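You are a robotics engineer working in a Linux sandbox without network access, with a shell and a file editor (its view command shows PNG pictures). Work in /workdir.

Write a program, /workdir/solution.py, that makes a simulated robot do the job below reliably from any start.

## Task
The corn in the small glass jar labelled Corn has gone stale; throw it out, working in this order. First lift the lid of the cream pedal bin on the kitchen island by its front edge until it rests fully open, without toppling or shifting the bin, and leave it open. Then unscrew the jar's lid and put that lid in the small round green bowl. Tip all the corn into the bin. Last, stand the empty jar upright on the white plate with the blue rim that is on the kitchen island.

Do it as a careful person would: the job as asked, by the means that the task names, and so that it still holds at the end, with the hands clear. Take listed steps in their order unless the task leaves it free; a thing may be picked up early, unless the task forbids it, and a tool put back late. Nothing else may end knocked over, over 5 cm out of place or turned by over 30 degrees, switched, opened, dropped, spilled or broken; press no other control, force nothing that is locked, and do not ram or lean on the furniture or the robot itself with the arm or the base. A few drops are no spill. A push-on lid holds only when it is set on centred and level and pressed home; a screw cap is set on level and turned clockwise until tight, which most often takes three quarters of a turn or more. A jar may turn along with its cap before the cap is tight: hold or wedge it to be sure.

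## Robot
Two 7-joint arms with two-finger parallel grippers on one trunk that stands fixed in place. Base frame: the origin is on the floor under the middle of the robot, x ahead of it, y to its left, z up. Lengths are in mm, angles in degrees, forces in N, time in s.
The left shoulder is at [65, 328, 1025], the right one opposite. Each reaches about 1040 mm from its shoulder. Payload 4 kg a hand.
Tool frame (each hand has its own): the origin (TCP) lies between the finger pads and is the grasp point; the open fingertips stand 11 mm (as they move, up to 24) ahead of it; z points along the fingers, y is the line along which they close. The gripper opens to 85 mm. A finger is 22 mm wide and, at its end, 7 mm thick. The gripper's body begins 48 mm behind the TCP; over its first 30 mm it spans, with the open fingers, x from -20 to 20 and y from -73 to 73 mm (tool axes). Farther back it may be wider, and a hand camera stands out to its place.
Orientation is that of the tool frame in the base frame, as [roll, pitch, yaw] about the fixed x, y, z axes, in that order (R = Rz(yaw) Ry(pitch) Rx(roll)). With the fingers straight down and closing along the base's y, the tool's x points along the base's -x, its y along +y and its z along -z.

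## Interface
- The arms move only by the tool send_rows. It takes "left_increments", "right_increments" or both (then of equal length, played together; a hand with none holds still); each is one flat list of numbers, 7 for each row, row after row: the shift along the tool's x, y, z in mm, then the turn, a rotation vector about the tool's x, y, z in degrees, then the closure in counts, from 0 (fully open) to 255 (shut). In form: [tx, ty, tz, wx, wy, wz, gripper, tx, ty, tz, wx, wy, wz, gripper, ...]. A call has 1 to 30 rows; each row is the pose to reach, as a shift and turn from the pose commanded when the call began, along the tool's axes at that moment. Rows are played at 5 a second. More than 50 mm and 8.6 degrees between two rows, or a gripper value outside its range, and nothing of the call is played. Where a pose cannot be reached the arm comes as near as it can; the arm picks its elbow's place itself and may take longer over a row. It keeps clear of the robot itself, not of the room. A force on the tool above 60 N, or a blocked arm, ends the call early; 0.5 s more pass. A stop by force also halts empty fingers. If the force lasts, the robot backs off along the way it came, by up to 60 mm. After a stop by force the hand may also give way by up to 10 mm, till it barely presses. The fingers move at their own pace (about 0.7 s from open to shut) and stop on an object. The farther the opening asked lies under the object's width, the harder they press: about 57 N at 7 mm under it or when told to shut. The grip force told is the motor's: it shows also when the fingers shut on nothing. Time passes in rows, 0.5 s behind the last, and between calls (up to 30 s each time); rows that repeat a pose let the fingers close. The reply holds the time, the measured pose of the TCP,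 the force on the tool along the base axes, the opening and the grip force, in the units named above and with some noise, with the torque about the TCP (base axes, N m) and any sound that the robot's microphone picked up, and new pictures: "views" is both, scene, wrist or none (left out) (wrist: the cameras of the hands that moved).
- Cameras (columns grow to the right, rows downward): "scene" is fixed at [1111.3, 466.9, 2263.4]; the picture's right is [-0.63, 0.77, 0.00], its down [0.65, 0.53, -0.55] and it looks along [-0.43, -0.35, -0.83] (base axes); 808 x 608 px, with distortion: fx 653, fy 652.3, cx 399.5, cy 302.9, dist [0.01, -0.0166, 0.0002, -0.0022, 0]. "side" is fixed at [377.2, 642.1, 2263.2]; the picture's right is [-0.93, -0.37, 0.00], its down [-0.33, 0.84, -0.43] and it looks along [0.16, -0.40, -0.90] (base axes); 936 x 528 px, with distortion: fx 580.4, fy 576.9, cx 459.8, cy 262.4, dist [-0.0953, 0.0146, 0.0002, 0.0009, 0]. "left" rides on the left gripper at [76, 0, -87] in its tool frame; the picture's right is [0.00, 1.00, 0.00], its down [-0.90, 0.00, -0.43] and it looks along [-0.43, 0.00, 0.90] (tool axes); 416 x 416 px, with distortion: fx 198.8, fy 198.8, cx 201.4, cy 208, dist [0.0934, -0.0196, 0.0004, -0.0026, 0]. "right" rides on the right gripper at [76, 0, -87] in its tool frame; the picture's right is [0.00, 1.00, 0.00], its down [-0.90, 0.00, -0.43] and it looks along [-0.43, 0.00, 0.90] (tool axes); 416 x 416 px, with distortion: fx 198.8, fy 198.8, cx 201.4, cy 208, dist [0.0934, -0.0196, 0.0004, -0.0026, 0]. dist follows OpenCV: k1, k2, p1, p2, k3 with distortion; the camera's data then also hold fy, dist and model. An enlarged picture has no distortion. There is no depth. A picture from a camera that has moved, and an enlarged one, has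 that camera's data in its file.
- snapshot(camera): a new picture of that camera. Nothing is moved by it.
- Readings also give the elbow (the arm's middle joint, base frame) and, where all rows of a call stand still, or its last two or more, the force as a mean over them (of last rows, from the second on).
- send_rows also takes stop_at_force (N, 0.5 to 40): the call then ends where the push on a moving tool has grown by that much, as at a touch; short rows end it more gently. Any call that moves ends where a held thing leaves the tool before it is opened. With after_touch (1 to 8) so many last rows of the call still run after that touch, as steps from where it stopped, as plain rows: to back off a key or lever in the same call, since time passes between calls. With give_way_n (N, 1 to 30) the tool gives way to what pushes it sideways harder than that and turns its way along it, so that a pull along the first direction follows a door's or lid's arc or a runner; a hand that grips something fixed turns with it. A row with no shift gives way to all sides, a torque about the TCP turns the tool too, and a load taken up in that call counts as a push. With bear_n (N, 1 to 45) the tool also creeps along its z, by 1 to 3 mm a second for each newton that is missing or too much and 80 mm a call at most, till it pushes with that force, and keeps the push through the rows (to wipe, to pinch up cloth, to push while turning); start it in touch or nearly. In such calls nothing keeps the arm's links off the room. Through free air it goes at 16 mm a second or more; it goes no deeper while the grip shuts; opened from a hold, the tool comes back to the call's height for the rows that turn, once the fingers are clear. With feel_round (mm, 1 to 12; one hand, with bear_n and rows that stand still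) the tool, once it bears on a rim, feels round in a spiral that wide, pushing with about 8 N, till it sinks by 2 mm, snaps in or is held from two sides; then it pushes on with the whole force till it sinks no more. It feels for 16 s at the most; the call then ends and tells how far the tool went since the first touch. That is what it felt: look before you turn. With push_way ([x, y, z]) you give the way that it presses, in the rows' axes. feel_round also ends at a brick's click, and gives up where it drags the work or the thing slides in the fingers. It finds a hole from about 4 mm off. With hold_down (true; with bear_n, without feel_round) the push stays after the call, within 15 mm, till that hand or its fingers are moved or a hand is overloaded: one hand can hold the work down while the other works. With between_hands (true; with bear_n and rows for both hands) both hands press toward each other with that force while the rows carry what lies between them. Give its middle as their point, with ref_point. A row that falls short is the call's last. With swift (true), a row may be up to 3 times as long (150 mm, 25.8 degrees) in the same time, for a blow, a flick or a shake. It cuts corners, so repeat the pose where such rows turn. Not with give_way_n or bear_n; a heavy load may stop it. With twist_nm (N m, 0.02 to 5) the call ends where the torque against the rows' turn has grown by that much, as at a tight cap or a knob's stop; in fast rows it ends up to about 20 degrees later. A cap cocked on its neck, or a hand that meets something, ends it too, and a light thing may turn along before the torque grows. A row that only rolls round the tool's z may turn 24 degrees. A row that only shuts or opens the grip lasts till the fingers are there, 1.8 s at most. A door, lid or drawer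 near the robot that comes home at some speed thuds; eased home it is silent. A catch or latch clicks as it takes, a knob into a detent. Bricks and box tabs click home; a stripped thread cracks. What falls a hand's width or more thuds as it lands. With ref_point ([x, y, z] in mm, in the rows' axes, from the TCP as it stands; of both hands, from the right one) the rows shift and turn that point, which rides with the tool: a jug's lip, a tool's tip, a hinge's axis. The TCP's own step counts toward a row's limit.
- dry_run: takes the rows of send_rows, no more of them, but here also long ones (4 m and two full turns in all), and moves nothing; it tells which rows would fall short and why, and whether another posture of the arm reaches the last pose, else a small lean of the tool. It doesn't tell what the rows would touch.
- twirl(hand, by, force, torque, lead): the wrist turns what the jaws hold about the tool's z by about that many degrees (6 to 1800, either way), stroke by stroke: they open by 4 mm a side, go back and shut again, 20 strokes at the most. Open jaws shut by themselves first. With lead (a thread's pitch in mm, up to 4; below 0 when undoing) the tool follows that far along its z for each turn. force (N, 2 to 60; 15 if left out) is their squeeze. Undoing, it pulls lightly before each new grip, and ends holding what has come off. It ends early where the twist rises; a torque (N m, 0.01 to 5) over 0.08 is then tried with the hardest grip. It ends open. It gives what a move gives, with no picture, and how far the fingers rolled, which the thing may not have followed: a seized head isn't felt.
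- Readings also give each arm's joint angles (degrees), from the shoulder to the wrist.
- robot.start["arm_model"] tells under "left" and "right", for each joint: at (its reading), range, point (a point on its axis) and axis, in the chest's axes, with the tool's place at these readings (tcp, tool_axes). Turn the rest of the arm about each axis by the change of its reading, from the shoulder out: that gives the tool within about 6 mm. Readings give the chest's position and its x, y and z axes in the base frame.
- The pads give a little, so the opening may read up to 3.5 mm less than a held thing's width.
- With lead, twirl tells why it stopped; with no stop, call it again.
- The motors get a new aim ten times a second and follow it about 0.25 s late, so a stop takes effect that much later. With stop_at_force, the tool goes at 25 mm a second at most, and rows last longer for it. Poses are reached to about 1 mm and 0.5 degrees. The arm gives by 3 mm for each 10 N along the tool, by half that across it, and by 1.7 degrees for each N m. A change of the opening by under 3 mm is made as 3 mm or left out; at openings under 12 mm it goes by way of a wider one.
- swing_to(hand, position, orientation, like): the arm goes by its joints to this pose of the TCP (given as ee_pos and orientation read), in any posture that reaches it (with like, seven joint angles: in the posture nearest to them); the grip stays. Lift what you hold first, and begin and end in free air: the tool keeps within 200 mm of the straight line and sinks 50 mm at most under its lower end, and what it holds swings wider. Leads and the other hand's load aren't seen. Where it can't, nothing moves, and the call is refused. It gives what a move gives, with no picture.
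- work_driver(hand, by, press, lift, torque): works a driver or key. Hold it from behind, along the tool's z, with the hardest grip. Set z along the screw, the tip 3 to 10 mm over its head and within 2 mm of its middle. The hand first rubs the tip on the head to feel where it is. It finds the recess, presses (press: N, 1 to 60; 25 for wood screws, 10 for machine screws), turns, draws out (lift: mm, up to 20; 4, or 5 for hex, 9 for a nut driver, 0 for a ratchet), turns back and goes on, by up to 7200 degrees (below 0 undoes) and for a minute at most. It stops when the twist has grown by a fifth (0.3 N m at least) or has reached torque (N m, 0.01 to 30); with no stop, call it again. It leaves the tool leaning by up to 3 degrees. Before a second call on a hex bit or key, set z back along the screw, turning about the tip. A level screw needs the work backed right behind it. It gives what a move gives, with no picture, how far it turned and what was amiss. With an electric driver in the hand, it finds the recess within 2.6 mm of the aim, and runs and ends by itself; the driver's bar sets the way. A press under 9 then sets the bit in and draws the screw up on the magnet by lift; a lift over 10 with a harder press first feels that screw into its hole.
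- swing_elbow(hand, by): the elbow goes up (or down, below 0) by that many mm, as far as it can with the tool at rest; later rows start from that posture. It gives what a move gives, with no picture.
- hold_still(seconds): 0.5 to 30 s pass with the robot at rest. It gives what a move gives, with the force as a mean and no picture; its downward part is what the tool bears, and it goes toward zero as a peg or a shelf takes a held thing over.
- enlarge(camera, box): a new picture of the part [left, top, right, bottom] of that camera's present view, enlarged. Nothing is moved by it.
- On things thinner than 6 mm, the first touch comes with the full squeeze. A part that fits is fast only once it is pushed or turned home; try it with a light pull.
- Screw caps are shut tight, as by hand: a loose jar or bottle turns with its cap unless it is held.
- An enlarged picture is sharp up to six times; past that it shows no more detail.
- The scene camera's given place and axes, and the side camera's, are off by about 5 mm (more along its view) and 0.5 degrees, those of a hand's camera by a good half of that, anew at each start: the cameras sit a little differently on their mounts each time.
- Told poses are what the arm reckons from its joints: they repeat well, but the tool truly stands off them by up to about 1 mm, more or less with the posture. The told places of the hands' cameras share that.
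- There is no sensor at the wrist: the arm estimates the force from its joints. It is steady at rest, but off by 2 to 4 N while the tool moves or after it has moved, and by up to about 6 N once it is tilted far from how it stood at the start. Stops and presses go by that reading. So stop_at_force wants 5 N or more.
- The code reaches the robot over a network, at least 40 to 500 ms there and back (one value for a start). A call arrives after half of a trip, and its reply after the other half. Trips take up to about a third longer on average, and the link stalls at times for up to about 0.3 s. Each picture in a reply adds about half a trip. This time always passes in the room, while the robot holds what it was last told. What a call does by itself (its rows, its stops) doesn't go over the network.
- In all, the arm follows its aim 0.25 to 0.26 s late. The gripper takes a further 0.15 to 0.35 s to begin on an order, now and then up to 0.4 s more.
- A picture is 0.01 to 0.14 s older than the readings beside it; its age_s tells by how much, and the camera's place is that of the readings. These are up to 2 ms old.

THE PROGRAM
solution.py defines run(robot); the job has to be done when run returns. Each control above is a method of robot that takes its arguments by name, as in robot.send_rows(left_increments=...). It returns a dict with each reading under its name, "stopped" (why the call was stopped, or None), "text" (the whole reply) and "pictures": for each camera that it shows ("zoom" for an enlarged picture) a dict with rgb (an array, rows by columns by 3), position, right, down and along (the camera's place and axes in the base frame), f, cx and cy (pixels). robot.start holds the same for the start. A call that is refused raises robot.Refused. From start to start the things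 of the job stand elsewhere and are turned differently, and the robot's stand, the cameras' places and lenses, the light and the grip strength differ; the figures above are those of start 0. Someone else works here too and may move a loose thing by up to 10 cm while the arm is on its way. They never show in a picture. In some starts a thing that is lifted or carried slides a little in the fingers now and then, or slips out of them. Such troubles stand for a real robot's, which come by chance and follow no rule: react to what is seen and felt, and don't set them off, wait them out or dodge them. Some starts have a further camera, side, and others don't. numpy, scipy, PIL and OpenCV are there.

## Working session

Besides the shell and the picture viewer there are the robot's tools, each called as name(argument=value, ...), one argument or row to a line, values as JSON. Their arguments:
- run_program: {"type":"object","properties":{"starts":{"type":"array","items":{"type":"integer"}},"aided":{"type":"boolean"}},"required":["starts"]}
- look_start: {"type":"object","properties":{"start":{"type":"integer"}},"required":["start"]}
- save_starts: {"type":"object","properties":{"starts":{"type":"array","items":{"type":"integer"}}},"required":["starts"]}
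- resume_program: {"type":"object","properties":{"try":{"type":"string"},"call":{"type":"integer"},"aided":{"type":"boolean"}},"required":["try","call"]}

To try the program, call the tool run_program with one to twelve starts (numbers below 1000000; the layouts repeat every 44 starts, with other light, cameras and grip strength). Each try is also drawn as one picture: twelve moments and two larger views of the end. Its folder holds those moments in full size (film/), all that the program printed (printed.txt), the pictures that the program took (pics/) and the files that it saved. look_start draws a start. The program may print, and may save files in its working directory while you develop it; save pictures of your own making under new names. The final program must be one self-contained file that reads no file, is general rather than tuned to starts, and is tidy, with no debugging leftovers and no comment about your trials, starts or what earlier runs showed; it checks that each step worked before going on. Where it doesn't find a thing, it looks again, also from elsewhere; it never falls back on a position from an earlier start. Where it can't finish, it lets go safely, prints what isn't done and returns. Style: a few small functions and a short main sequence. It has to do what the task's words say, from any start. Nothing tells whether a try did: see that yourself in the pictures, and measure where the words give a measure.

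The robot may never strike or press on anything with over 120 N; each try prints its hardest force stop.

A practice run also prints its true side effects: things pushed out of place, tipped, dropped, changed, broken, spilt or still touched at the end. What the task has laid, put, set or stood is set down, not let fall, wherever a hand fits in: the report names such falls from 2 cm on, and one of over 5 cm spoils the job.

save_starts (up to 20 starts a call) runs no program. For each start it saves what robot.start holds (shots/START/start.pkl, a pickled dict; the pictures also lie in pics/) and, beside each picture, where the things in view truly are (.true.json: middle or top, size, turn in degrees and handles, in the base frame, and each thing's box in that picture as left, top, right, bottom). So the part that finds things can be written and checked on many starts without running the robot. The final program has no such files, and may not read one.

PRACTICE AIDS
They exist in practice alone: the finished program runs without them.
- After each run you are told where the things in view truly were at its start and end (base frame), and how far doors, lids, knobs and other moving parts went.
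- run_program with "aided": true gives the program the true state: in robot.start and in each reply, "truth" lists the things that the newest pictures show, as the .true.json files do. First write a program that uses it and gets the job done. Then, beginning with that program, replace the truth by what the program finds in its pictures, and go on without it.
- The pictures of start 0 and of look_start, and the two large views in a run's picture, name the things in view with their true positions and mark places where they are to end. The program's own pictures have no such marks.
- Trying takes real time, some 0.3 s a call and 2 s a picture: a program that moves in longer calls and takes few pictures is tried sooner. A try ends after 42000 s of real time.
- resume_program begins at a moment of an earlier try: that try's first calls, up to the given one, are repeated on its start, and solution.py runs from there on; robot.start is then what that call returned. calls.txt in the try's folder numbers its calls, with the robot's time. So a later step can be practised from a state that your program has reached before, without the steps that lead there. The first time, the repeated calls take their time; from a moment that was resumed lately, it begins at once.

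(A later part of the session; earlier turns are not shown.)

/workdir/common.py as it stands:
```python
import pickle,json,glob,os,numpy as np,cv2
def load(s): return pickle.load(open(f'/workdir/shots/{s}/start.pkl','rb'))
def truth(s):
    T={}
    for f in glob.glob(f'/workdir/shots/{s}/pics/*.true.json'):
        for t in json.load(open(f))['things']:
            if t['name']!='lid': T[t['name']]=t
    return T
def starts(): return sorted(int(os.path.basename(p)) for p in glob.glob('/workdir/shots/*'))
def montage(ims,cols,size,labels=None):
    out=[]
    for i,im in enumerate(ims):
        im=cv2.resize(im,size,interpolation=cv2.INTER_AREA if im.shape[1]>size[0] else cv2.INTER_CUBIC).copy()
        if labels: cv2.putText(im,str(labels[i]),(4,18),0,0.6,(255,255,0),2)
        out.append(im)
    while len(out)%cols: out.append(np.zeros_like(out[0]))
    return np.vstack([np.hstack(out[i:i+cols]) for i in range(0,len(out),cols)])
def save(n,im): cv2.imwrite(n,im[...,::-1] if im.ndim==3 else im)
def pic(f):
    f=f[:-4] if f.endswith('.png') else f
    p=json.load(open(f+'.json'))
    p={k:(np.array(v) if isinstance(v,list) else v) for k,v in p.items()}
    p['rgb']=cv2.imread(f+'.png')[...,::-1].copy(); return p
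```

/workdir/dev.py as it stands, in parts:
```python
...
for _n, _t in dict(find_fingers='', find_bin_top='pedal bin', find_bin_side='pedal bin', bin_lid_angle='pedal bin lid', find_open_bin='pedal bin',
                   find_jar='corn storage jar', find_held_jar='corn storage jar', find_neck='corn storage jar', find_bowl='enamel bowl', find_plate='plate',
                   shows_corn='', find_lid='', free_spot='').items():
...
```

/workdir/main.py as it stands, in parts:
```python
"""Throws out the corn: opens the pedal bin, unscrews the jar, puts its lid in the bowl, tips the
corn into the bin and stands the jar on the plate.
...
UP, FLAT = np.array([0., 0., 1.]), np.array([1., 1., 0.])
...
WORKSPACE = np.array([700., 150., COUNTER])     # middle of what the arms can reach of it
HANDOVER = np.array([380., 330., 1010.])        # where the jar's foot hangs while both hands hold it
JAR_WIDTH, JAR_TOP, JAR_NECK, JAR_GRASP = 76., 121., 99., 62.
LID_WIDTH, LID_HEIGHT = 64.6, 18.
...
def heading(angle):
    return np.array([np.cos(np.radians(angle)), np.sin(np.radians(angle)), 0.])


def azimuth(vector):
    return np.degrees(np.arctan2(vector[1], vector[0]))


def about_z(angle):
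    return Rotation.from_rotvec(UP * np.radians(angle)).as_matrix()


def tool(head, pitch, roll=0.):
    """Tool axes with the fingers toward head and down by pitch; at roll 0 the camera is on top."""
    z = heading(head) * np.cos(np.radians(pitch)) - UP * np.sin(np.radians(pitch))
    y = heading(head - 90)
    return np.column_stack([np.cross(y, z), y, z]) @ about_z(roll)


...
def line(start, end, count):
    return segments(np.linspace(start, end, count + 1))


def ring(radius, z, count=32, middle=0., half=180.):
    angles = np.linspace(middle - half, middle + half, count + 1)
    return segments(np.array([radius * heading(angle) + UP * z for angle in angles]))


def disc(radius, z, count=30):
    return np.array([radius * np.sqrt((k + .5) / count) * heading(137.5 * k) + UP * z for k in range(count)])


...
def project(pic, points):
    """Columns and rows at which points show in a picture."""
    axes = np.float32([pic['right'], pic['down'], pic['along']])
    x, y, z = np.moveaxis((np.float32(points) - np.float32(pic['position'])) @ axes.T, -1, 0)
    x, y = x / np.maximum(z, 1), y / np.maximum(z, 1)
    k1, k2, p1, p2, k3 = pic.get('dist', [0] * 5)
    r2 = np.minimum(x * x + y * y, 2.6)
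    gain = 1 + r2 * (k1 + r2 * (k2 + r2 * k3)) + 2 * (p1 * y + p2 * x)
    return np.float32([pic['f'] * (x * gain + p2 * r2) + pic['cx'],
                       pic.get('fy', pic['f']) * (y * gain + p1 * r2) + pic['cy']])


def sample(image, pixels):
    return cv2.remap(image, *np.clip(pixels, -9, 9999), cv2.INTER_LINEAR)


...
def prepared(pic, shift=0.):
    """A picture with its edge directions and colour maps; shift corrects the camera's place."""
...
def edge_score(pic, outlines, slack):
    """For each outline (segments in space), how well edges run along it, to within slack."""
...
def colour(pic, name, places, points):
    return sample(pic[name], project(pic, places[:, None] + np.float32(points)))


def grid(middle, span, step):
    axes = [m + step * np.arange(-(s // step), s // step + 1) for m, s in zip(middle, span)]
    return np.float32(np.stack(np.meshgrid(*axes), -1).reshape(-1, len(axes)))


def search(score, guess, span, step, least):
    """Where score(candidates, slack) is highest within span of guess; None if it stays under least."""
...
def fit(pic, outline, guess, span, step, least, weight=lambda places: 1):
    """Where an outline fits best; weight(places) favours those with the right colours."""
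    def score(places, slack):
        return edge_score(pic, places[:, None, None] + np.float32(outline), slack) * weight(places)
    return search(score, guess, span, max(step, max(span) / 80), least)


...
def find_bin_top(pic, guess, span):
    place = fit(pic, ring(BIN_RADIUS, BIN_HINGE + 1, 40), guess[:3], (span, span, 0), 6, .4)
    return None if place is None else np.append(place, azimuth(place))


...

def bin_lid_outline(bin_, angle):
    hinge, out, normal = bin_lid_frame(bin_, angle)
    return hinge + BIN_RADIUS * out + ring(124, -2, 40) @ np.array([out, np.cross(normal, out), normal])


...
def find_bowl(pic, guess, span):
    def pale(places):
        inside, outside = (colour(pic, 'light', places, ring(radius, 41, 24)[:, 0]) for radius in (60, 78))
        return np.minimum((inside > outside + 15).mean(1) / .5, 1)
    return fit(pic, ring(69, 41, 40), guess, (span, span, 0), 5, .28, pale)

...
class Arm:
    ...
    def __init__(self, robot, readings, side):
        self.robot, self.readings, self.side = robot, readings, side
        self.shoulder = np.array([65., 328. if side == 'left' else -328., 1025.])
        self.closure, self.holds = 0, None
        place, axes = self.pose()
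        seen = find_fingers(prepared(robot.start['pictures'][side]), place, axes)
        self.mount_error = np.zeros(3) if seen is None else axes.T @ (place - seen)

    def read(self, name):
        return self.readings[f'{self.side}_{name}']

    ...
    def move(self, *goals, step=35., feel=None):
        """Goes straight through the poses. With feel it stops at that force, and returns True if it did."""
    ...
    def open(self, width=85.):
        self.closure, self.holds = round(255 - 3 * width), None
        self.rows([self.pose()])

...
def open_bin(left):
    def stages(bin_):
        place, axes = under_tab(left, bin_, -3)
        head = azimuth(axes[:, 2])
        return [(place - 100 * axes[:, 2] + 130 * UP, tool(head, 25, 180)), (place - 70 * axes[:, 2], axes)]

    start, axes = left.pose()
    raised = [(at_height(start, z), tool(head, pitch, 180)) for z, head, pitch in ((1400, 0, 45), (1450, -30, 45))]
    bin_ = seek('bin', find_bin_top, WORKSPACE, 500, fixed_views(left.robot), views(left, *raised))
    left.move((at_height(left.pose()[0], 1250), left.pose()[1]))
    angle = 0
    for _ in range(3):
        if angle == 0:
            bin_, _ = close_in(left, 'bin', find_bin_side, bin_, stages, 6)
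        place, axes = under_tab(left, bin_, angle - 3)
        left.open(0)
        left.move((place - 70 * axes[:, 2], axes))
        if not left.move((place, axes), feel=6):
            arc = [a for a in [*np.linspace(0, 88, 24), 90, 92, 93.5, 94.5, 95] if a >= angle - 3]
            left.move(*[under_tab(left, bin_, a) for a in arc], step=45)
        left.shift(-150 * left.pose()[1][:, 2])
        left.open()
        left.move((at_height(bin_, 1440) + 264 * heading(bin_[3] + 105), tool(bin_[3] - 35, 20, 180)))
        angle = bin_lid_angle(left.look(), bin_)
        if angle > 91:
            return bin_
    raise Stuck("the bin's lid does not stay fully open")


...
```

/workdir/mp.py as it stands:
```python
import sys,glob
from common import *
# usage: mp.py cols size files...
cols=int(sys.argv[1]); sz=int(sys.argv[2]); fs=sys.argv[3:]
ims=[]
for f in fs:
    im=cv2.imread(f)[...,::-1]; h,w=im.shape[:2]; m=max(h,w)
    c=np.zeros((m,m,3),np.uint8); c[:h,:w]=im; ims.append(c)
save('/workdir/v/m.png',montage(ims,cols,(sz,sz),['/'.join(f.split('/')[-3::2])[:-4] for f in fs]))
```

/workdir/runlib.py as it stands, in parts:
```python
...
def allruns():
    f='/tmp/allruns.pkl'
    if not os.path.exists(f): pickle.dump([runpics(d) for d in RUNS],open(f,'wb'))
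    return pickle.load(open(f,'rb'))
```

```bash
cd /workdir; cut -c1-210 runs/013_start0/dev.txt | head -100;  cut -c1-260 runs/013_start22/dev.txt
```

```text
     SEE find_fingers cam [ 297  336 1215] -> [ 369.2  336.1 1129.1] err  score [0.63] 0.03s
     SEE find_fingers cam [ 297 -335 1216] -> [ 373.  -338.  1133.5] err  score [0.49] 0.03s
     SEE find_bin_top cam [1111  467 2263] -> [656.2 204.7 940.   17.3] err [ -8.8  -7.3   0.  -27.7] score [0.63] 0.23s
2 open_bin/move 2.3 l [373.1, 334.8, 1250.4] op 85.2 q [114, -24, 73, 67, 26, 118, 150] 
3 open_bin/close_in/move 5.5 l [406.9, 133.3, 1392.7] op 85.2 q [93, -4, 17, 79, 67, 97, 103] 
     SEE find_bin_side cam [ 302  105 1364] -> [665.6 212.8 940.   44.1] err [ 0.6  0.8  0.  -0.9] score [0.73, 0.75, 0.54] 0.07s
5 open_bin/close_in/move 6.6 l [448.6, 93.7, 1393.2] op 85.2 q [89, 2, 22, 74, 63, 88, 108] 
     SEE find_bin_side cam [ 342   70 1365] -> [665.6 212.2 940.   44.5] err [ 0.6  0.2  0.  -0.5] score [0.77, 0.77, 0.44] 0.07s
7 open_bin/close_in/move 12.6 l [477.0, 97.1, 1263.3] op 85.2 q [91, 8, 26, 117, 94, 78, 55] 
     SEE find_bin_side cam [ 392   80 1191] -> [663.8 212.5 940.   46. ] err [-1.2  0.5  0.   1. ] score [0.8, 0.8, 0.54] 0.06s
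9 open_bin/open 15.3 l [477.7, 96.4, 1263.3] op 0.0 q [91, 8, 26, 117, 94, 78, 55] 
10 open_bin/move 16.0 l [477.9, 96.1, 1262.7] op 0.0 q [91, 8, 26, 117, 94, 78, 55] 
11 open_bin/move 19.4 l [546.9, 110.8, 1263.2] op 0.0 q [82, 11, 30, 114, 101, 66, 53] 
12 open_bin/move 25.8 l [739.9, 305.2, 1540.3] op 0.0 q [47, 21, 45, 77, 126, 38, 45] 
13 open_bin/shift/move 27.3 l [616.2, 253.3, 1473.8] op 0.0 q [67, 8, 42, 103, 128, 64, 49] 
14 open_bin/open 29.1 l [616.5, 253.1, 1473.7] op 85.2 q [67, 8, 42, 103, 128, 64, 49] 
15 open_bin/move 31.2 l [431.9, 340.9, 1440.3] op 85.2 q [67, -28, 12, 89, 66, 79, 126] 
     SEE bin_lid_angle cam [ 328  321 1402] -> 93.8 err 94.0 score [0.49] 0.07s
17 hand_over/move 33.9 l [399.2, 541.9, 1229.4] op 85.2 q [83, -40, 55, 78, 46, 103, 159] 
18 hand_over/swing 43.9 r [328.0, 136.1, 1071.9] op 85.2 q [18, 36, -30, 142, 31, -76, 12] 
19 hand_over/seek/views/move 44.6 l [399.9, 542.9, 1229.5] op 85.2 q [84, -40, 55, 77, 46, 103, 159] 
     SEE find_jar cam [ 304  525 1287] -> [590.4 548.2 940. ] err [-2.6 -0.8  0. ] score [0.63] 0.33s
21 hand_over/pick_jar/close_in/move 46.6 l [543.8, 527.9, 1167.7] op 85.2 q [105, -38, 79, 79, 55, 86, 142] 
     SEE find_jar cam [ 450  488 1215] -> [593.4 547.2 940. ] err [ 0.4 -1.8  0. ] score [0.72] 0.07s
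23 hand_over/pick_jar/close_in/move 48.1 l [569.5, 537.5, 1113.0] op 85.2 q [108, -42, 84, 84, 59, 80, 139] 
     SEE find_jar cam [ 475  498 1161] -> [593.2 548.  940. ] err [ 0.2 -1.   0. ] score [0.75] 0.06s
25 hand_over/pick_jar/close_in/move 51.3 l [593.0, 548.2, 1059.5] op 85.2 q [111, -47, 89, 87, 64, 75, 136] 
     SEE find_jar cam [ 500  508 1108] -> [592.9 549.7 940. ] err [-0.1  0.7  0. ] score [0.43] 0.06s
27 hand_over/pick_jar/grasp/open 53.3 l [592.9, 548.3, 1059.7] op 64.8 q [111, -47, 89, 87, 64, 75, 136] 
28 hand_over/pick_jar/shift/move 55.2 l [593.6, 547.3, 1194.1] op 64.8 q [117, -40, 86, 63, 58, 92, 148] 
29 hand_over/move 59.1 l [380.3, 330.6, 1127.7] op 64.8 q [90, -42, 41, 111, 41, 82, 144] 
     SEE find_held_jar cam [ 281  356 1176] -> [ 380.4  330.8 1007.8] err [ 0.4 -0.2 -0.2] score [0.51] 0.03s
31 hand_over/move 60.8 r [362.6, 263.0, 1069.8] op 85.2 q [30, 42, -32, 121, 21, -63, 12] 
32 hand_over/move 64.1 r [380.8, 331.0, 1068.7] op 85.2 q [36, 46, -31, 108, 18, -55, 12] 
33 hand_over/grasp/open 66.0 r [380.5, 330.3, 1069.5] op 75.3 q [36, 46, -31, 108, 19, -54, 12] 
34 hand_over/open 67.1 l [380.6, 330.4, 1128.1] op 85.2 q [90, -42, 41, 111, 41, 82, 144] 
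35 unscrew/shift/move 68.2 l [380.1, 330.4, 1178.8] op 85.2 q [90, -40, 39, 101, 39, 89, 147] 
36 unscrew/move 69.6 l [380.9, 330.7, 1175.3] op 85.2 q [111, -29, 69, 83, 29, 106, 154] 
     SEE find_held_jar cam [ 309  343 1262] -> [ 380.8  330.  1008.5] err [-0.2 -1.   0.5] score [0.51] 0.03s
     SEE find_held_jar cam [ 361  251 1145] -> [ 379.6  330.4 1006.2] err [-1.4 -0.6 -1.8] score [0.62] 0.04s
39 unscrew/move 72.2 l [379.5, 330.4, 1131.4] op 85.2 q [110, -31, 69, 92, 30, 99, 151] 
40 unscrew 84.7 l [379.7, 330.6, 1139.0] op 64.5 q [58, -1, 58, 90, 1, 91, -120] it has come off its thread and is still held fingers rolled: -310.0 strokes: 2 stopped: it has come off its thread and is still h
41 unscrew/grasp/open 85.5 l [379.7, 330.6, 1138.9] op 64.5 q [58, -1, 58, 90, 1, 91, -120] 
42 unscrew/shift/move 87.8 l [379.5, 330.4, 1183.6] op 64.5 q [57, 0, 58, 81, 0, 99, -119] 
43 wait_at_bin/move 94.5 r [552.6, 111.6, 1419.5] op 75.3 q [40, 5, -1, 89, 9, -5, -9] 
44 lid_to_bowl/move 95.8 l [379.3, 330.3, 1184.0] op 64.5 q [57, 0, 58, 81, 0, 99, -119] 
45 lid_to_bowl/seek/views/move 96.6 l [379.5, 330.2, 1184.0] op 64.5 q [57, 0, 58, 82, 0, 99, -119] 
     SEE find_bowl cam [ 343  393 1270] -> [433.5 385.6 940. ] err [-1.5 -2.4  0. ] score [0.72] 0.21s
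47 lid_to_bowl/close_in/move 98.0 l [433.4, 385.8, 1139.6] op 64.5 q [40, 13, 63, 81, -11, 93, -98] 
     SEE find_bowl cam [ 396  448 1226] -> [434.4 385.  940. ] err [-0.6 -3.   0. ] score [0.52] 0.04s
49 lid_to_bowl/close_in/move 99.9 l [434.6, 385.2, 1025.1] op 64.5 q [40, 17, 63, 99, -15, 73, -94] 
     SEE find_bowl cam [ 398  447 1112] -> [435.3 385.9 940. ] err [ 0.3 -2.1  0. ] score [0.38] 0.05s
51 lid_to_bowl/close_in/move 103.5 l [435.7, 385.8, 965.0] op 64.5 q [36, 21, 59, 107, -20, 64, -89] stopped in row 4 (left hand): the force on the tool changed 
     SEE find_bowl cam [ 399  448 1052] -> None err  score [0.22] 0.06s
53 lid_to_bowl/close_in/move 106.2 l [435.0, 385.3, 1139.6] op 64.5 q [39, 12, 62, 81, -11, 93, -98] 
54 lid_to_bowl/close_in/seek/views/move 107.0 l [435.2, 387.3, 1140.2] op 64.5 q [39, 12, 62, 81, -11, 93, -98] 
     SEE find_bowl cam [ 398  449 1227] -> [434.7 384.4 940. ] err [-0.3 -3.6  0. ] score [0.52] 0.10s
56 lid_to_bowl/close_in/move 107.9 l [434.7, 383.6, 1140.4] op 64.5 q [39, 13, 62, 80, -11, 94, -98] 
     SEE find_bowl cam [ 398  446 1227] -> [434.4 384.7 940. ] err [-0.6 -3.3  0. ] score [0.52] 0.05s
58 lid_to_bowl/close_in/move 109.8 l [434.4, 385.5, 1024.1] op 64.5 q [39, 16, 61, 100, -15, 73, -94] 
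     SEE find_bowl cam [ 398  448 1111] -> [436.  385.9 940. ] err [ 1.  -2.1  0. ] score [0.37] 0.06s
60 lid_to_bowl/close_in/move 113.3 l [436.8, 385.2, 965.3] op 64.5 q [36, 20, 58, 107, -20, 63, -89] stopped in row 4 (left hand): the force on the tool changed 
     SEE find_bowl cam [ 400  448 1051] -> None err  score [0.23] 0.06s
62 lid_to_bowl/close_in/move 115.9 l [435.9, 386.3, 1140.1] op 64.5 q [38, 13, 61, 81, -11, 93, -98] 
63 lid_to_bowl/close_in/seek/views/move 116.6 l [436.1, 386.0, 1139.6] op 64.5 q [38, 13, 61, 81, -11, 93, -98] 
     SEE find_bowl cam [ 399  448 1226] -> [435.3 384.4 940. ] err [-0.7 -3.6  0. ] score [0.54] 0.08s
65 lid_to_bowl/close_in/move 117.6 l [435.7, 384.1, 1140.4] op 64.5 q [39, 12, 61, 81, -10, 93, -99] 
     SEE find_bowl cam [ 399  447 1227] -> [435.3 384.7 940. ] err [-0.7 -3.3  0. ] score [0.53] 0.05s
67 lid_to_bowl/close_in/move 119.5 l [434.5, 384.2, 1024.2] op 64.5 q [39, 16, 61, 100, -15, 73, -94] 
     SEE find_bowl cam [ 398  447 1111] -> [436.3 385.6 940. ] err [ 0.3 -2.4  0. ] score [0.37] 0.06s
69 lid_to_bowl/close_in/move 123.0 l [436.4, 385.4, 965.2] op 64.5 q [35, 21, 58, 106, -20, 64, -90] stopped in row 4 (left hand): the force on the tool changed 
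     SEE find_bowl cam [ 400  448 1051] -> None err  score [0.22] 0.06s
71 lid_to_bowl/close_in/move 125.5 l [435.4, 386.4, 1140.1] op 64.5 q [38, 12, 60, 81, -11, 93, -99] 
72 lid_to_bowl/close_in/seek/views/move 126.3 l [437.2, 386.1, 1139.7] op 64.5 q [38, 13, 60, 80, -11, 93, -99] 
     SEE find_bowl cam [ 401  448 1226] -> [435.6 384.4 940. ] err [-0.4 -3.6  0. ] score [0.54] 0.08s
74 lid_to_bowl/close_in/move 127.2 l [435.6, 383.4, 1139.7] op 64.5 q [38, 12, 60, 81, -11, 93, -99] 
     SEE find_bowl cam [ 399  446 1226] -> [435.3 384.4 940. ] err [-0.7 -3.6  0. ] score [0.53] 0.05s
76 lid_to_bowl/close_in/move 129.1 l [435.1, 384.9, 1024.6] op 64.5 q [38, 16, 60, 99, -14, 73, -95] 
     SEE find_bowl cam [ 398  447 1112] -> [436.6 385.9 940. ] err [ 0.6 -2.1  0. ] score [0.39] 0.05s
78 lid_to_bowl/close_in/move 132.6 l [437.2, 386.3, 965.0] op 64.5 q [34, 20, 57, 107, -19, 63, -90] stopped in row 4 (left hand): the force on the tool changed 
     SEE find_bowl cam [ 400  449 1052] -> None err  score [0.24] 0.05s
80 lid_to_bowl/close_in/move 135.3 l [437.6, 385.6, 1139.5] op 64.5 q [36, 13, 59, 80, -11, 93, -99] 
81 lid_to_bowl/close_in/seek/views/move 136.1 l [436.2, 385.7, 1140.4] op 64.5 q [37, 13, 59, 80, -11, 94, -99] 
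     SEE find_bowl cam [ 400  448 1227] -> [435.6 384.4 940. ] err [-0.4 -3.6  0. ] score [0.53] 0.09s
83 lid_to_bowl/close_in/move 137.0 l [435.2, 385.4, 1139.4] op 64.5 q [38, 12, 59, 81, -10, 92, -100] 
     SEE find_bowl cam [ 398  448 1226] -> [435.6 384.4 940. ] err [-0.4 -3.6  0. ] score [0.52] 0.04s
85 lid_to_bowl/close_in/move 138.9 l [435.9, 384.8, 1025.1] op 64.5 q [37, 16, 59, 99, -14, 73, -95] 
     SEE find_bowl cam [ 399  447 1112] -> [436.6 385.6 940. ] err [ 0.6 -2.4  0. ] score [0.37] 0.06s
87 lid_to_bowl/close_in/move 142.5 l [437.6, 385.5, 965.1] op 64.5 q [34, 20, 56, 106, -19, 63, -91] stopped in row 4 (left hand): the force on the tool changed 
     SEE find_bowl cam [ 400  448 1052] -> None err  score [0.22] 0.06s
89 lid_to_bowl/close_in/move 145.0 l [435.6, 384.8, 1140.2] op 64.5 q [37, 12, 58, 81, -10, 93, -100] 
90 lid_to_bowl/close_in/seek/views/move 145.8 l [436.6, 385.8, 1139.9] op 64.5 q [36, 12, 58, 81, -10, 93, -99] 
     SEE find_bowl cam [ 400  448 1226] -> [436.  384.4 940. ] err [-0.  -3.6  0. ] score [0.53] 0.10s
92 lid_to_bowl/close_in/move 146.7 l [436.5, 384.2, 1139.7] op 64.5 q [37, 12, 58, 81, -10, 93, -100] 
     SEE find_bowl cam [ 400  447 1226] -> [436.  384.4 940. ] err [-0.  -3.6  0. ] score [0.53] 0.05s
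94 lid_to_bowl/close_in/move 148.6 l [435.5, 385.1, 1025.1] op 64.5 q [37, 16, 58, 99, -14, 73, -96] 
     SEE find_bowl cam [ 399  447 1112] -> [436.9 385.6 940. ] err [ 0.9 -2.4  0. ] score [0.38] 0.06s
96 lid_to_bowl/close_in/move 152.2 l [437.1, 385.5, 965.2] op 64.5 q [33, 20, 55, 106, -18, 63, -91] stopped in row 4 (left hand): the force on the tool changed 
     SEE find_bowl cam [ 400  448 1052] -> None err  score [0.21] 0.06s
98 lid_to_bowl/close_in/move 154.7 l [436.1, 384.8, 1139.8] op 64.5 q [36, 12, 57, 81, -10, 93, -100] 
     SEE find_fingers cam [ 297  335 1216] -> [ 375.9  336.8 1125.8] err  score [0.52] 0.03s
     SEE find_fingers cam [ 296 -336 1216] -> [ 370.7 -335.5 1131.3] err  score [0.56] 0.03s
     SEE find_bin_top cam [ 259 -308 2321] -> [664.1 -58.2 940.   -5. ] err [ -0.9  12.8   0.  -50. ] score [0.84] 0.27s
2 open_bin/move 2.3 l [373.8, 336.2, 1250.3] op 85.2 q [114, -24, 73, 67, 26, 118, 150] 
3 open_bin/close_in/move 5.3 l [406.4, -35.6, 1392.1] op 85.2 q [108, 6, 35, 70, 56, 78, 113] 
     SEE find_bin_side cam [ 291  -28 1359] -> [663.1 -72.3 940.  -47.8] err [ -1.9  -1.3   0.  -92.8] score [0.79, 0.79, 0.37] 0.05s
5 open_bin/close_in/move 8.0 l [489.5, 119.4, 1393.5] op 85.2 q [124, -44, 40, 84, 56, 66, 161] 
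     SEE find_bin_side cam [ 412  204 1360] -> [663.4 -70.7 940.  -66.6] err [  -1.6    0.3    0.  -111.6] score [0.84, 0.84, 0.27] 0.06s
7 open_bin/close_in/move 10.5 l [543.1, 155.0, 1393.9] op 85.2 q [157, -63, 15, 67, 87, 102, 175]  left hand out of reach, approached as far as the arm can: row 3 (row 3: joint 7 at its end (1 is at the shoulder); short by 21.0 mm and 5.0 degrees)
```

```bash
cd /workdir; ls runs/013_start22/pics/*.png runs/013_start0/pics/*.png | head -30 | xargs -n1 basename | tr '\n' ' '; a=($(ls runs/013_start22/pics/*left.png)); b=($(ls runs/013_start0/pics/*left.png)); python3 mp.py 3 520 ${a[1]} ${a[2]} ${b[1]} ${b[2]} ${b[13]} ${b[14]}
```

```text
000_left.png 000_right.png 000_scene.png 000_side.png 001_scene.png 005_left.png 007_left.png 010_left.png 021_left.png 026_left.png 028_left.png 030_left.png 033_left.png 038_left.png 046_left.png 047_right.png 058_left.png 060_left.png 063_left.png 065_left.png 069_left.png 071_left.png 073_left.png 076_left.png 079_left.png 081_left.png 084_left.png 086_left.png 090_left.png 092_left.png 
```

View /workdir/v/m.png

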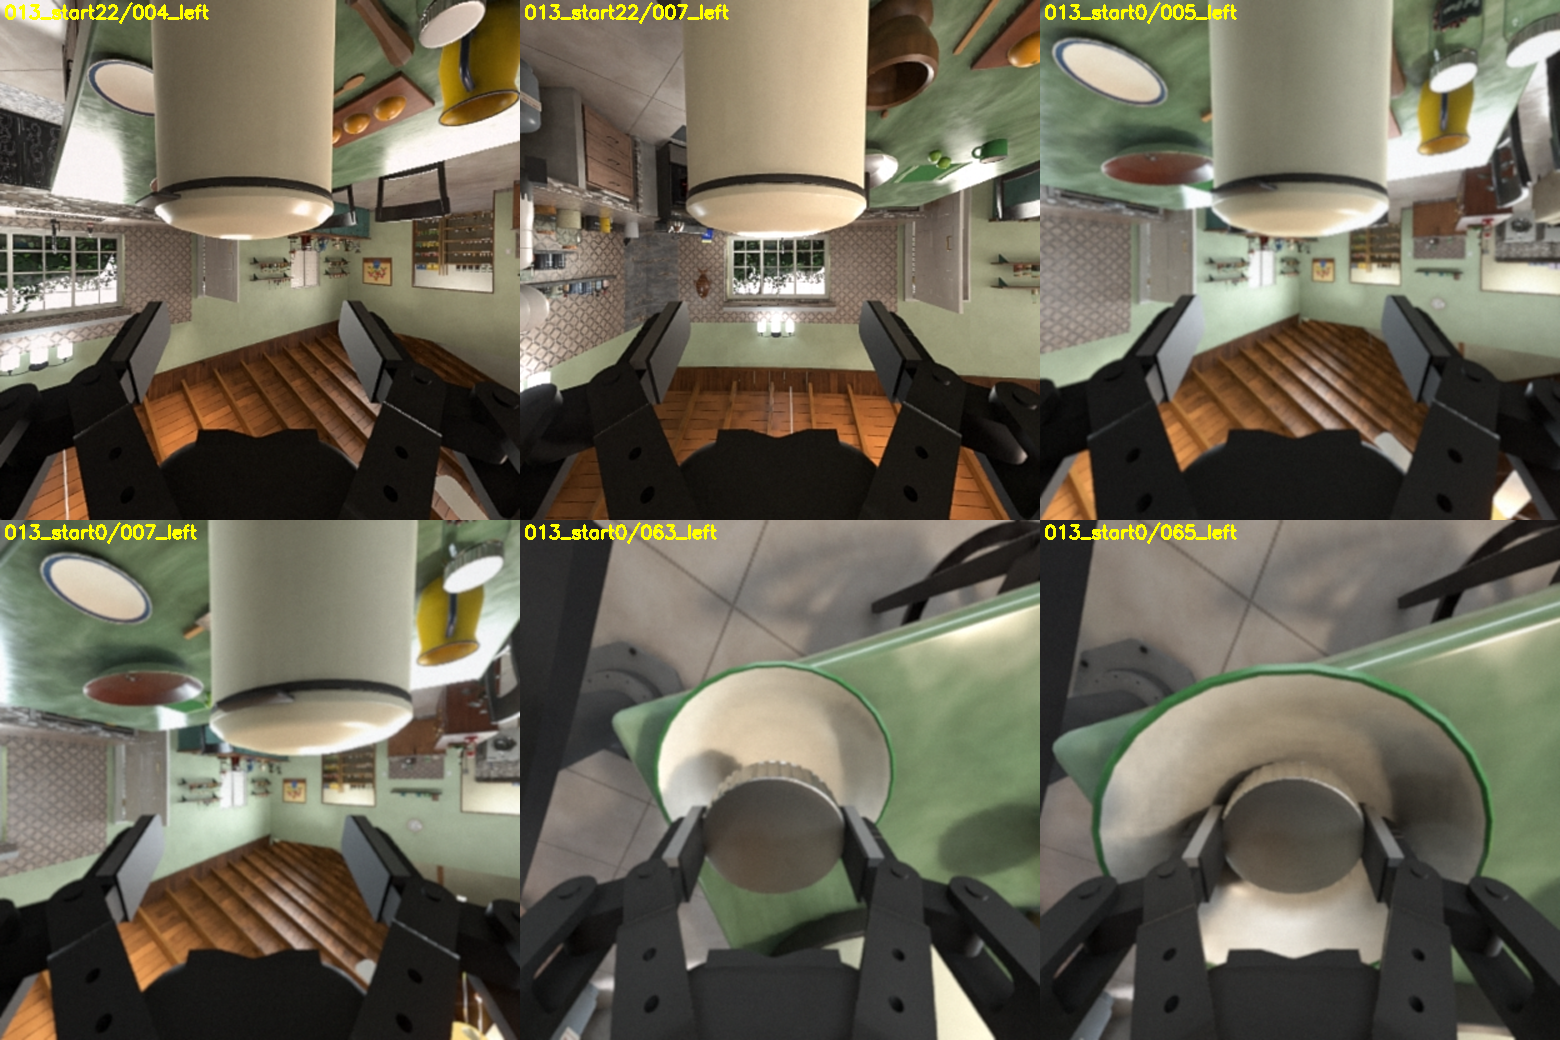

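```bash
cd /workdir; cat > t13.py <<'E'
import sys; from runlib import load,truth,starts,np,montage,save,cv2
import main as M,time
from main import *
np.set_printoptions(precision=2,suppress=True,linewidth=200)
res=[];ims=[]
tab=np.concatenate([line([-143,-33,355],[-143,33,355],4),line([-121,-33,356],[-121,33,356],2)]+[line([-141,y,355],[-123,y,355],3) for y in(-36,36)])
pts=np.array([[-v,u,356] for v in(126,132,138) for u in(-28,-14,0,14,28)])
for s in starts():
    S=load(s);T=truth(s)
    for cam in('scene','side'):
        p=prepared(S['pictures'][cam]); B=find_bin_top(p,WORKSPACE,500)[:3]
        A=azimuth(B)+np.arange(-90,91,1.)
        e=edge_score(p,np.array([B+tab@about_z(a).T for a in A]),1.5)
        lidl=np.median(colour(p,'light',B[None],disc(100,365)))
        d=sample(p['light'],project(p,np.array([B+pts@about_z(a).T for a in A])))
        dark=(d<.55*lidl).mean(1)
        sc=e*dark; tr=T['pedal bin']['yaw']+90; far=abs(A-tr)>12
        res.append([s,A[np.argmax(sc)]-tr,sc[~far].max(),sc[far].max(),e[~far].max(),e[far].max(),dark[abs(A-tr)<1].mean()])
        u,v=project(p,B+350*UP-136*heading(tr)).astype(int); ims.append(cv2.copyMakeBorder(p['rgb'],99,99,99,99,0)[v+99-45:v+99+45,u+99-45:u+99+45])
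res=np.array(res); o=np.argsort(res[:,2]-res[:,3]); print(res[o[:12]]); print(np.percentile(abs(res[:,1]),[50,90,95]))
save('v/m.png',montage([ims[i] for i in o[:12]],6,(270,270),[f'{int(res[i,0])} {i%2}' for i in o[:12]]))
E
python3 t13.py
```

```text
[[  16.    -66.53    0.04    0.24    0.05    0.27    0.8 ]
 [  24.     44.89    0.09    0.29    0.14    0.29    0.67]
 [  42.     40.91    0.16    0.34    0.16    0.34    1.  ]
 [  41.    -24.47    0.21    0.32    0.21    0.32    1.  ]
 [  89.    -92.96    0.08    0.16    0.09    0.23    0.9 ]
 [  27.    -42.34    0.19    0.27    0.19    0.27    1.  ]
 [  25.   -123.74    0.29    0.36    0.29    0.36    1.  ]
 [  31.    -52.1     0.3     0.35    0.3     0.35    1.  ]
 [  19.    -46.65    0.26    0.31    0.26    0.31    1.  ]
 [  15.    -38.14    0.21    0.26    0.29    0.26    0.87]
 [  15.   -103.57    0.28    0.33    0.28    0.33    1.  ]
 [  21.    -53.77    0.28    0.3     0.28    0.3     1.  ]]
[ 1.05 42.6  54.41]
```

View /workdir/v/m.png

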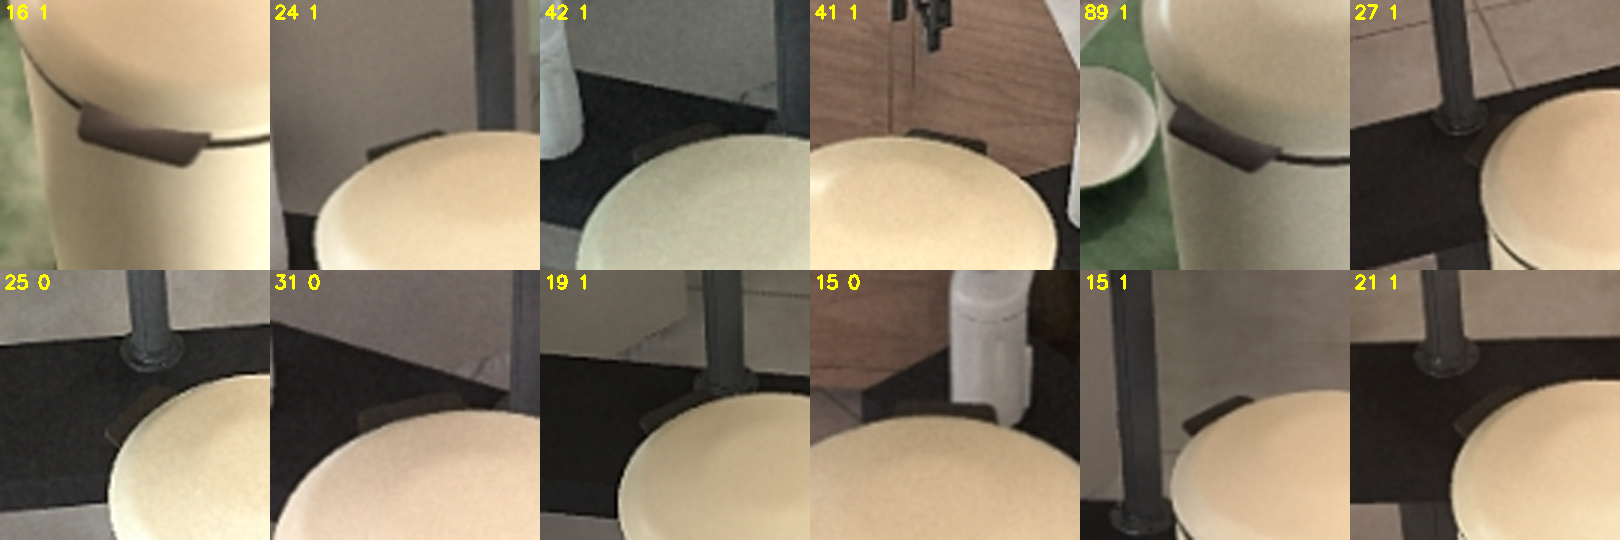

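```bash
cd /workdir; cat > t14.py <<'E'
from runlib import allruns,np
import main as M,time
from main import *
np.set_printoptions(precision=2,suppress=True,linewidth=200)
A=allruns()
tab = np.concatenate([line([-143, -33, z], [-143, 33, z], 4) for z in (351, 356)]+ [line([-141, y, 353.5], [-125, y, 353.5], 4) for y in (-36, 36)])
for PP,T in A:
    for x in [x for x in PP if x[0]=='lid'][:2]:
        p=prepared(x[2]); B=np.array([*T['pedal bin']['centre'][:2],940.]); tr=45
        v=azimuth(B-p['position']); An=v+np.arange(-65,66,1.)
        e=edge_score(p,np.array([B+tab@about_z(a).T for a in An]),1)
        def L(r,z,ds): return sample(p['light'],project(p,np.array([[B-r*heading(a+d)+z*UP for d in ds] for a in An])))
        ds=np.linspace(-13,13,14)
        on=L(128,353.5,ds); below=L(122,325,ds); off=L(124,353.5,[-27,-24,-21,21,24,27])
        dark=np.clip((1-on/below)/.4,0,1).mean(1)
        c=(off.mean(1)-on.mean(1))/below.mean(1)
        far=abs(An-tr)>15
        print(f'view {v:.0f}',*[f'{n} {An[np.argmax(s)]-tr:.0f} {s[~far].max():.2f}/{s[far].max():.2f}' for n,s in(('e',e),('dark',dark),('c',c),('e*d',e*dark))],end=' | ')
    print()
print('bowl')
for PP,T in A:
    W=np.array([*T['enamel bowl']['centre'][:2],940.])
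    for x in [x for x in PP if x[0] in('tobowl','down') and x[1]=='left']:
        p=prepared(x[2]); P=grid(W,(4,4,0),.5)
        print(*[f'{edge_score(p,P[:,None,None]+np.float32(ring(r,41,40)),s).max():.2f}' for r,s in((69,.3),(69,1),(68,.3),(68,1),(67.5,.6))],
          'pale %.2f'%(colour(p,'light',W[None],ring(60,41,24)[:,0])>colour(p,'light',W[None],ring(78,41,24)[:,0])+15).mean(),end=' | ')
    print()
E
python3 t14.py
```

```text
view 24 e -1 0.58/0.50 dark 3 1.00/0.95 c 10 0.56/0.50 e*d -1 0.51/0.32 | view 25 e 1 0.45/0.13 dark -85 1.00/1.00 c 0 0.96/0.71 e*d 1 0.45/0.13 | 
view 23 e -1 0.59/0.48 dark 1 1.00/0.91 c 2 0.57/0.24 e*d -1 0.59/0.27 | view 25 e 1 0.43/0.13 dark -85 1.00/1.00 c -0 0.98/0.72 e*d 1 0.43/0.12 | 
view 24 e -1 0.53/0.47 dark 3 1.00/0.88 c 9 0.69/0.37 e*d -1 0.48/0.34 | view 25 e 1 0.42/0.15 dark -85 1.00/1.00 c 0 0.90/0.67 e*d 1 0.42/0.15 | 
view 27 e -3 0.53/0.51 dark 0 1.00/0.65 c 1 0.94/0.24 e*d -3 0.52/0.23 | view 29 e -0 0.36/0.23 dark -81 1.00/1.00 c -1 0.98/0.69 e*d -0 0.36/0.21 | 
view 20 e -2 0.61/0.46 dark 1 1.00/0.99 c -4 0.42/0.17 e*d -2 0.60/0.31 | view 23 e 1 0.38/0.34 dark -3 1.00/1.00 c -1 0.95/0.47 e*d 1 0.38/0.34 | 
view 28 e -2 0.56/0.54 dark 1 1.00/0.73 c 6 1.04/0.35 e*d -2 0.51/0.22 | view 30 e 1 0.37/0.16 dark -80 1.00/1.00 c 1 0.99/0.81 e*d 1 0.37/0.14 | 
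view 26 e -1 0.58/0.50 dark 1 1.00/0.81 c 9 0.91/0.36 e*d -1 0.57/0.24 | view 27 e 0 0.47/0.14 dark -83 1.00/1.00 c 0 0.97/0.58 e*d 0 0.47/0.12 | 
view 16 e -2 0.56/0.40 dark 2 1.00/1.00 c -94 0.34/0.45 e*d -2 0.54/0.24 | view 19 e 2 0.48/0.24 dark -91 1.00/1.00 c 0 0.95/0.60 e*d 2 0.48/0.16 | 
bowl
0.50 0.46 0.60 0.54 0.59 pale 0.75 | 0.38 0.34 0.43 0.39 0.43 pale 0.71 | 0.51 0.46 0.60 0.55 0.61 pale 0.54 | 0.28 0.23 0.36 0.31 0.38 pale 0.42 | 
0.55 0.51 0.66 0.60 0.65 pale 0.88 | 0.42 0.38 0.45 0.42 0.47 pale 0.58 | 0.59 0.52 0.64 0.58 0.61 pale 0.58 | 0.29 0.26 0.35 0.30 0.34 pale 0.42 | 
0.49 0.45 0.61 0.55 0.61 pale 0.79 | 0.36 0.33 0.40 0.38 0.43 pale 0.71 | 0.44 0.41 0.55 0.50 0.56 pale 0.62 | 0.25 0.22 0.28 0.25 0.30 pale 0.33 | 
0.55 0.51 0.64 0.59 0.64 pale 0.88 | 0.42 0.38 0.48 0.43 0.48 pale 0.58 | 0.53 0.47 0.62 0.54 0.60 pale 0.46 | 0.32 0.29 0.41 0.34 0.36 pale 0.50 | 
0.54 0.50 0.64 0.58 0.61 pale 0.83 | 0.40 0.37 0.47 0.42 0.46 pale 0.67 | 0.60 0.55 0.63 0.55 0.57 pale 0.54 | 0.32 0.27 0.33 0.29 0.33 pale 0.42 | 
0.46 0.43 0.59 0.53 0.59 pale 0.71 | 0.34 0.32 0.41 0.38 0.43 pale 0.58 | 0.38 0.34 0.49 0.44 0.54 pale 0.50 | 0.23 0.20 0.25 0.23 0.26 pale 0.21 | 
0.52 0.48 0.63 0.57 0.61 pale 0.83 | 0.40 0.36 0.46 0.42 0.47 pale 0.58 | 0.49 0.43 0.54 0.48 0.57 pale 0.67 | 0.30 0.26 0.36 0.31 0.34 pale 0.67 | 
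0.50 0.47 0.62 0.56 0.63 pale 0.83 | 0.38 0.35 0.45 0.41 0.47 pale 0.62 | 0.40 0.37 0.52 0.47 0.55 pale 0.62 | 0.25 0.22 0.29 0.25 0.30 pale 0.50 | 
```

```bash
cd /workdir; python3 - <<'E'
s=open('main.py').read()
a=s.index("    tab = np.concatenate([line([-143"); b=s.index("def bin_lid_outline")
s=s[:a]+'''    back = find_tab(pic, place, guess[3])
    return None if back is None else np.append(place, back)


def find_tab(pic, place, guess):
    """The heading of the bin's back, from the dark tab that breaks the lid's pale skirt, seen from below."""
    outline = np.concatenate([line([-143, -33, 356], [-143, 33, 356], 8)]
                             + [line([-141, y, 353], [-125, y, 353], 4) for y in (-36, 36)])
    on, beside, wall = (np.array([z * UP - radius * heading(angle) for angle in angles]) for radius, z, angles in
                        ((128, 353, range(-12, 13, 3)), (124, 353, (-27, -24, -21, 21, 24, 27)), (122, 325, (-9, 0, 9))))

    def score(angles, slack):
        def turned(points):
            return np.array([place + points @ about_z(angle).T for angle, in angles])
        light = [sample(pic['light'], project(pic, turned(points))).mean(1) for points in (on, beside, wall)]
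        return edge_score(pic, turned(outline), 2 * slack) * np.clip((light[1] - light[0]) / (light[2] + 1) / .6, 0, 1)
    back = search(score, [guess], [45], 1, .15)
    return None if back is None else back[0]


'''+s[b:]
s=s.replace("np.append(place, azimuth(place))","np.append(place, azimuth(place - SHOULDERS['right']))")
s=s.replace("JAR_WIDTH, JAR_TOP","SHOULDERS = {'left': np.array([65., 328., 1025.]), 'right': np.array([65., -328., 1025.])}\nJAR_WIDTH, JAR_TOP",1)
s=s.replace("        self.shoulder = np.array([65., 328. if side == 'left' else -328., 1025.])\n        self.closure, self.holds = 0, None","        self.shoulder, self.closure, self.holds = SHOULDERS[side], 0, None")
s=s.replace("""        head = azimuth(axes[:, 2])
        return [(place - 100 * axes[:, 2] + 130 * UP, tool(head, 25, 180)), (place - 70 * axes[:, 2], axes)]""","""        return [(place - gap * axes[:, 2], axes) for gap in (110, 60)]""")
s=s.replace("left.move((place - 70 * axes[:, 2], axes))\n        if not","left.move((place - 60 * axes[:, 2], axes))\n        if not")
s=s.replace("np.minimum((inside > outside + 15).mean(1) / .5, 1)\n    return fit(pic, ring(69, 41, 40), guess, (span, span, 0), 5, .28, pale)","np.minimum((inside > outside + 15).mean(1) / .5 + .4, 1)\n    return fit(pic, ring(67.8, 41, 40), guess, (span, span, 0), 5, .2, pale)")
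open('main.py','w').write(s)
E
cat main.py dev.py > solution.py
```

```text
(no output)
```

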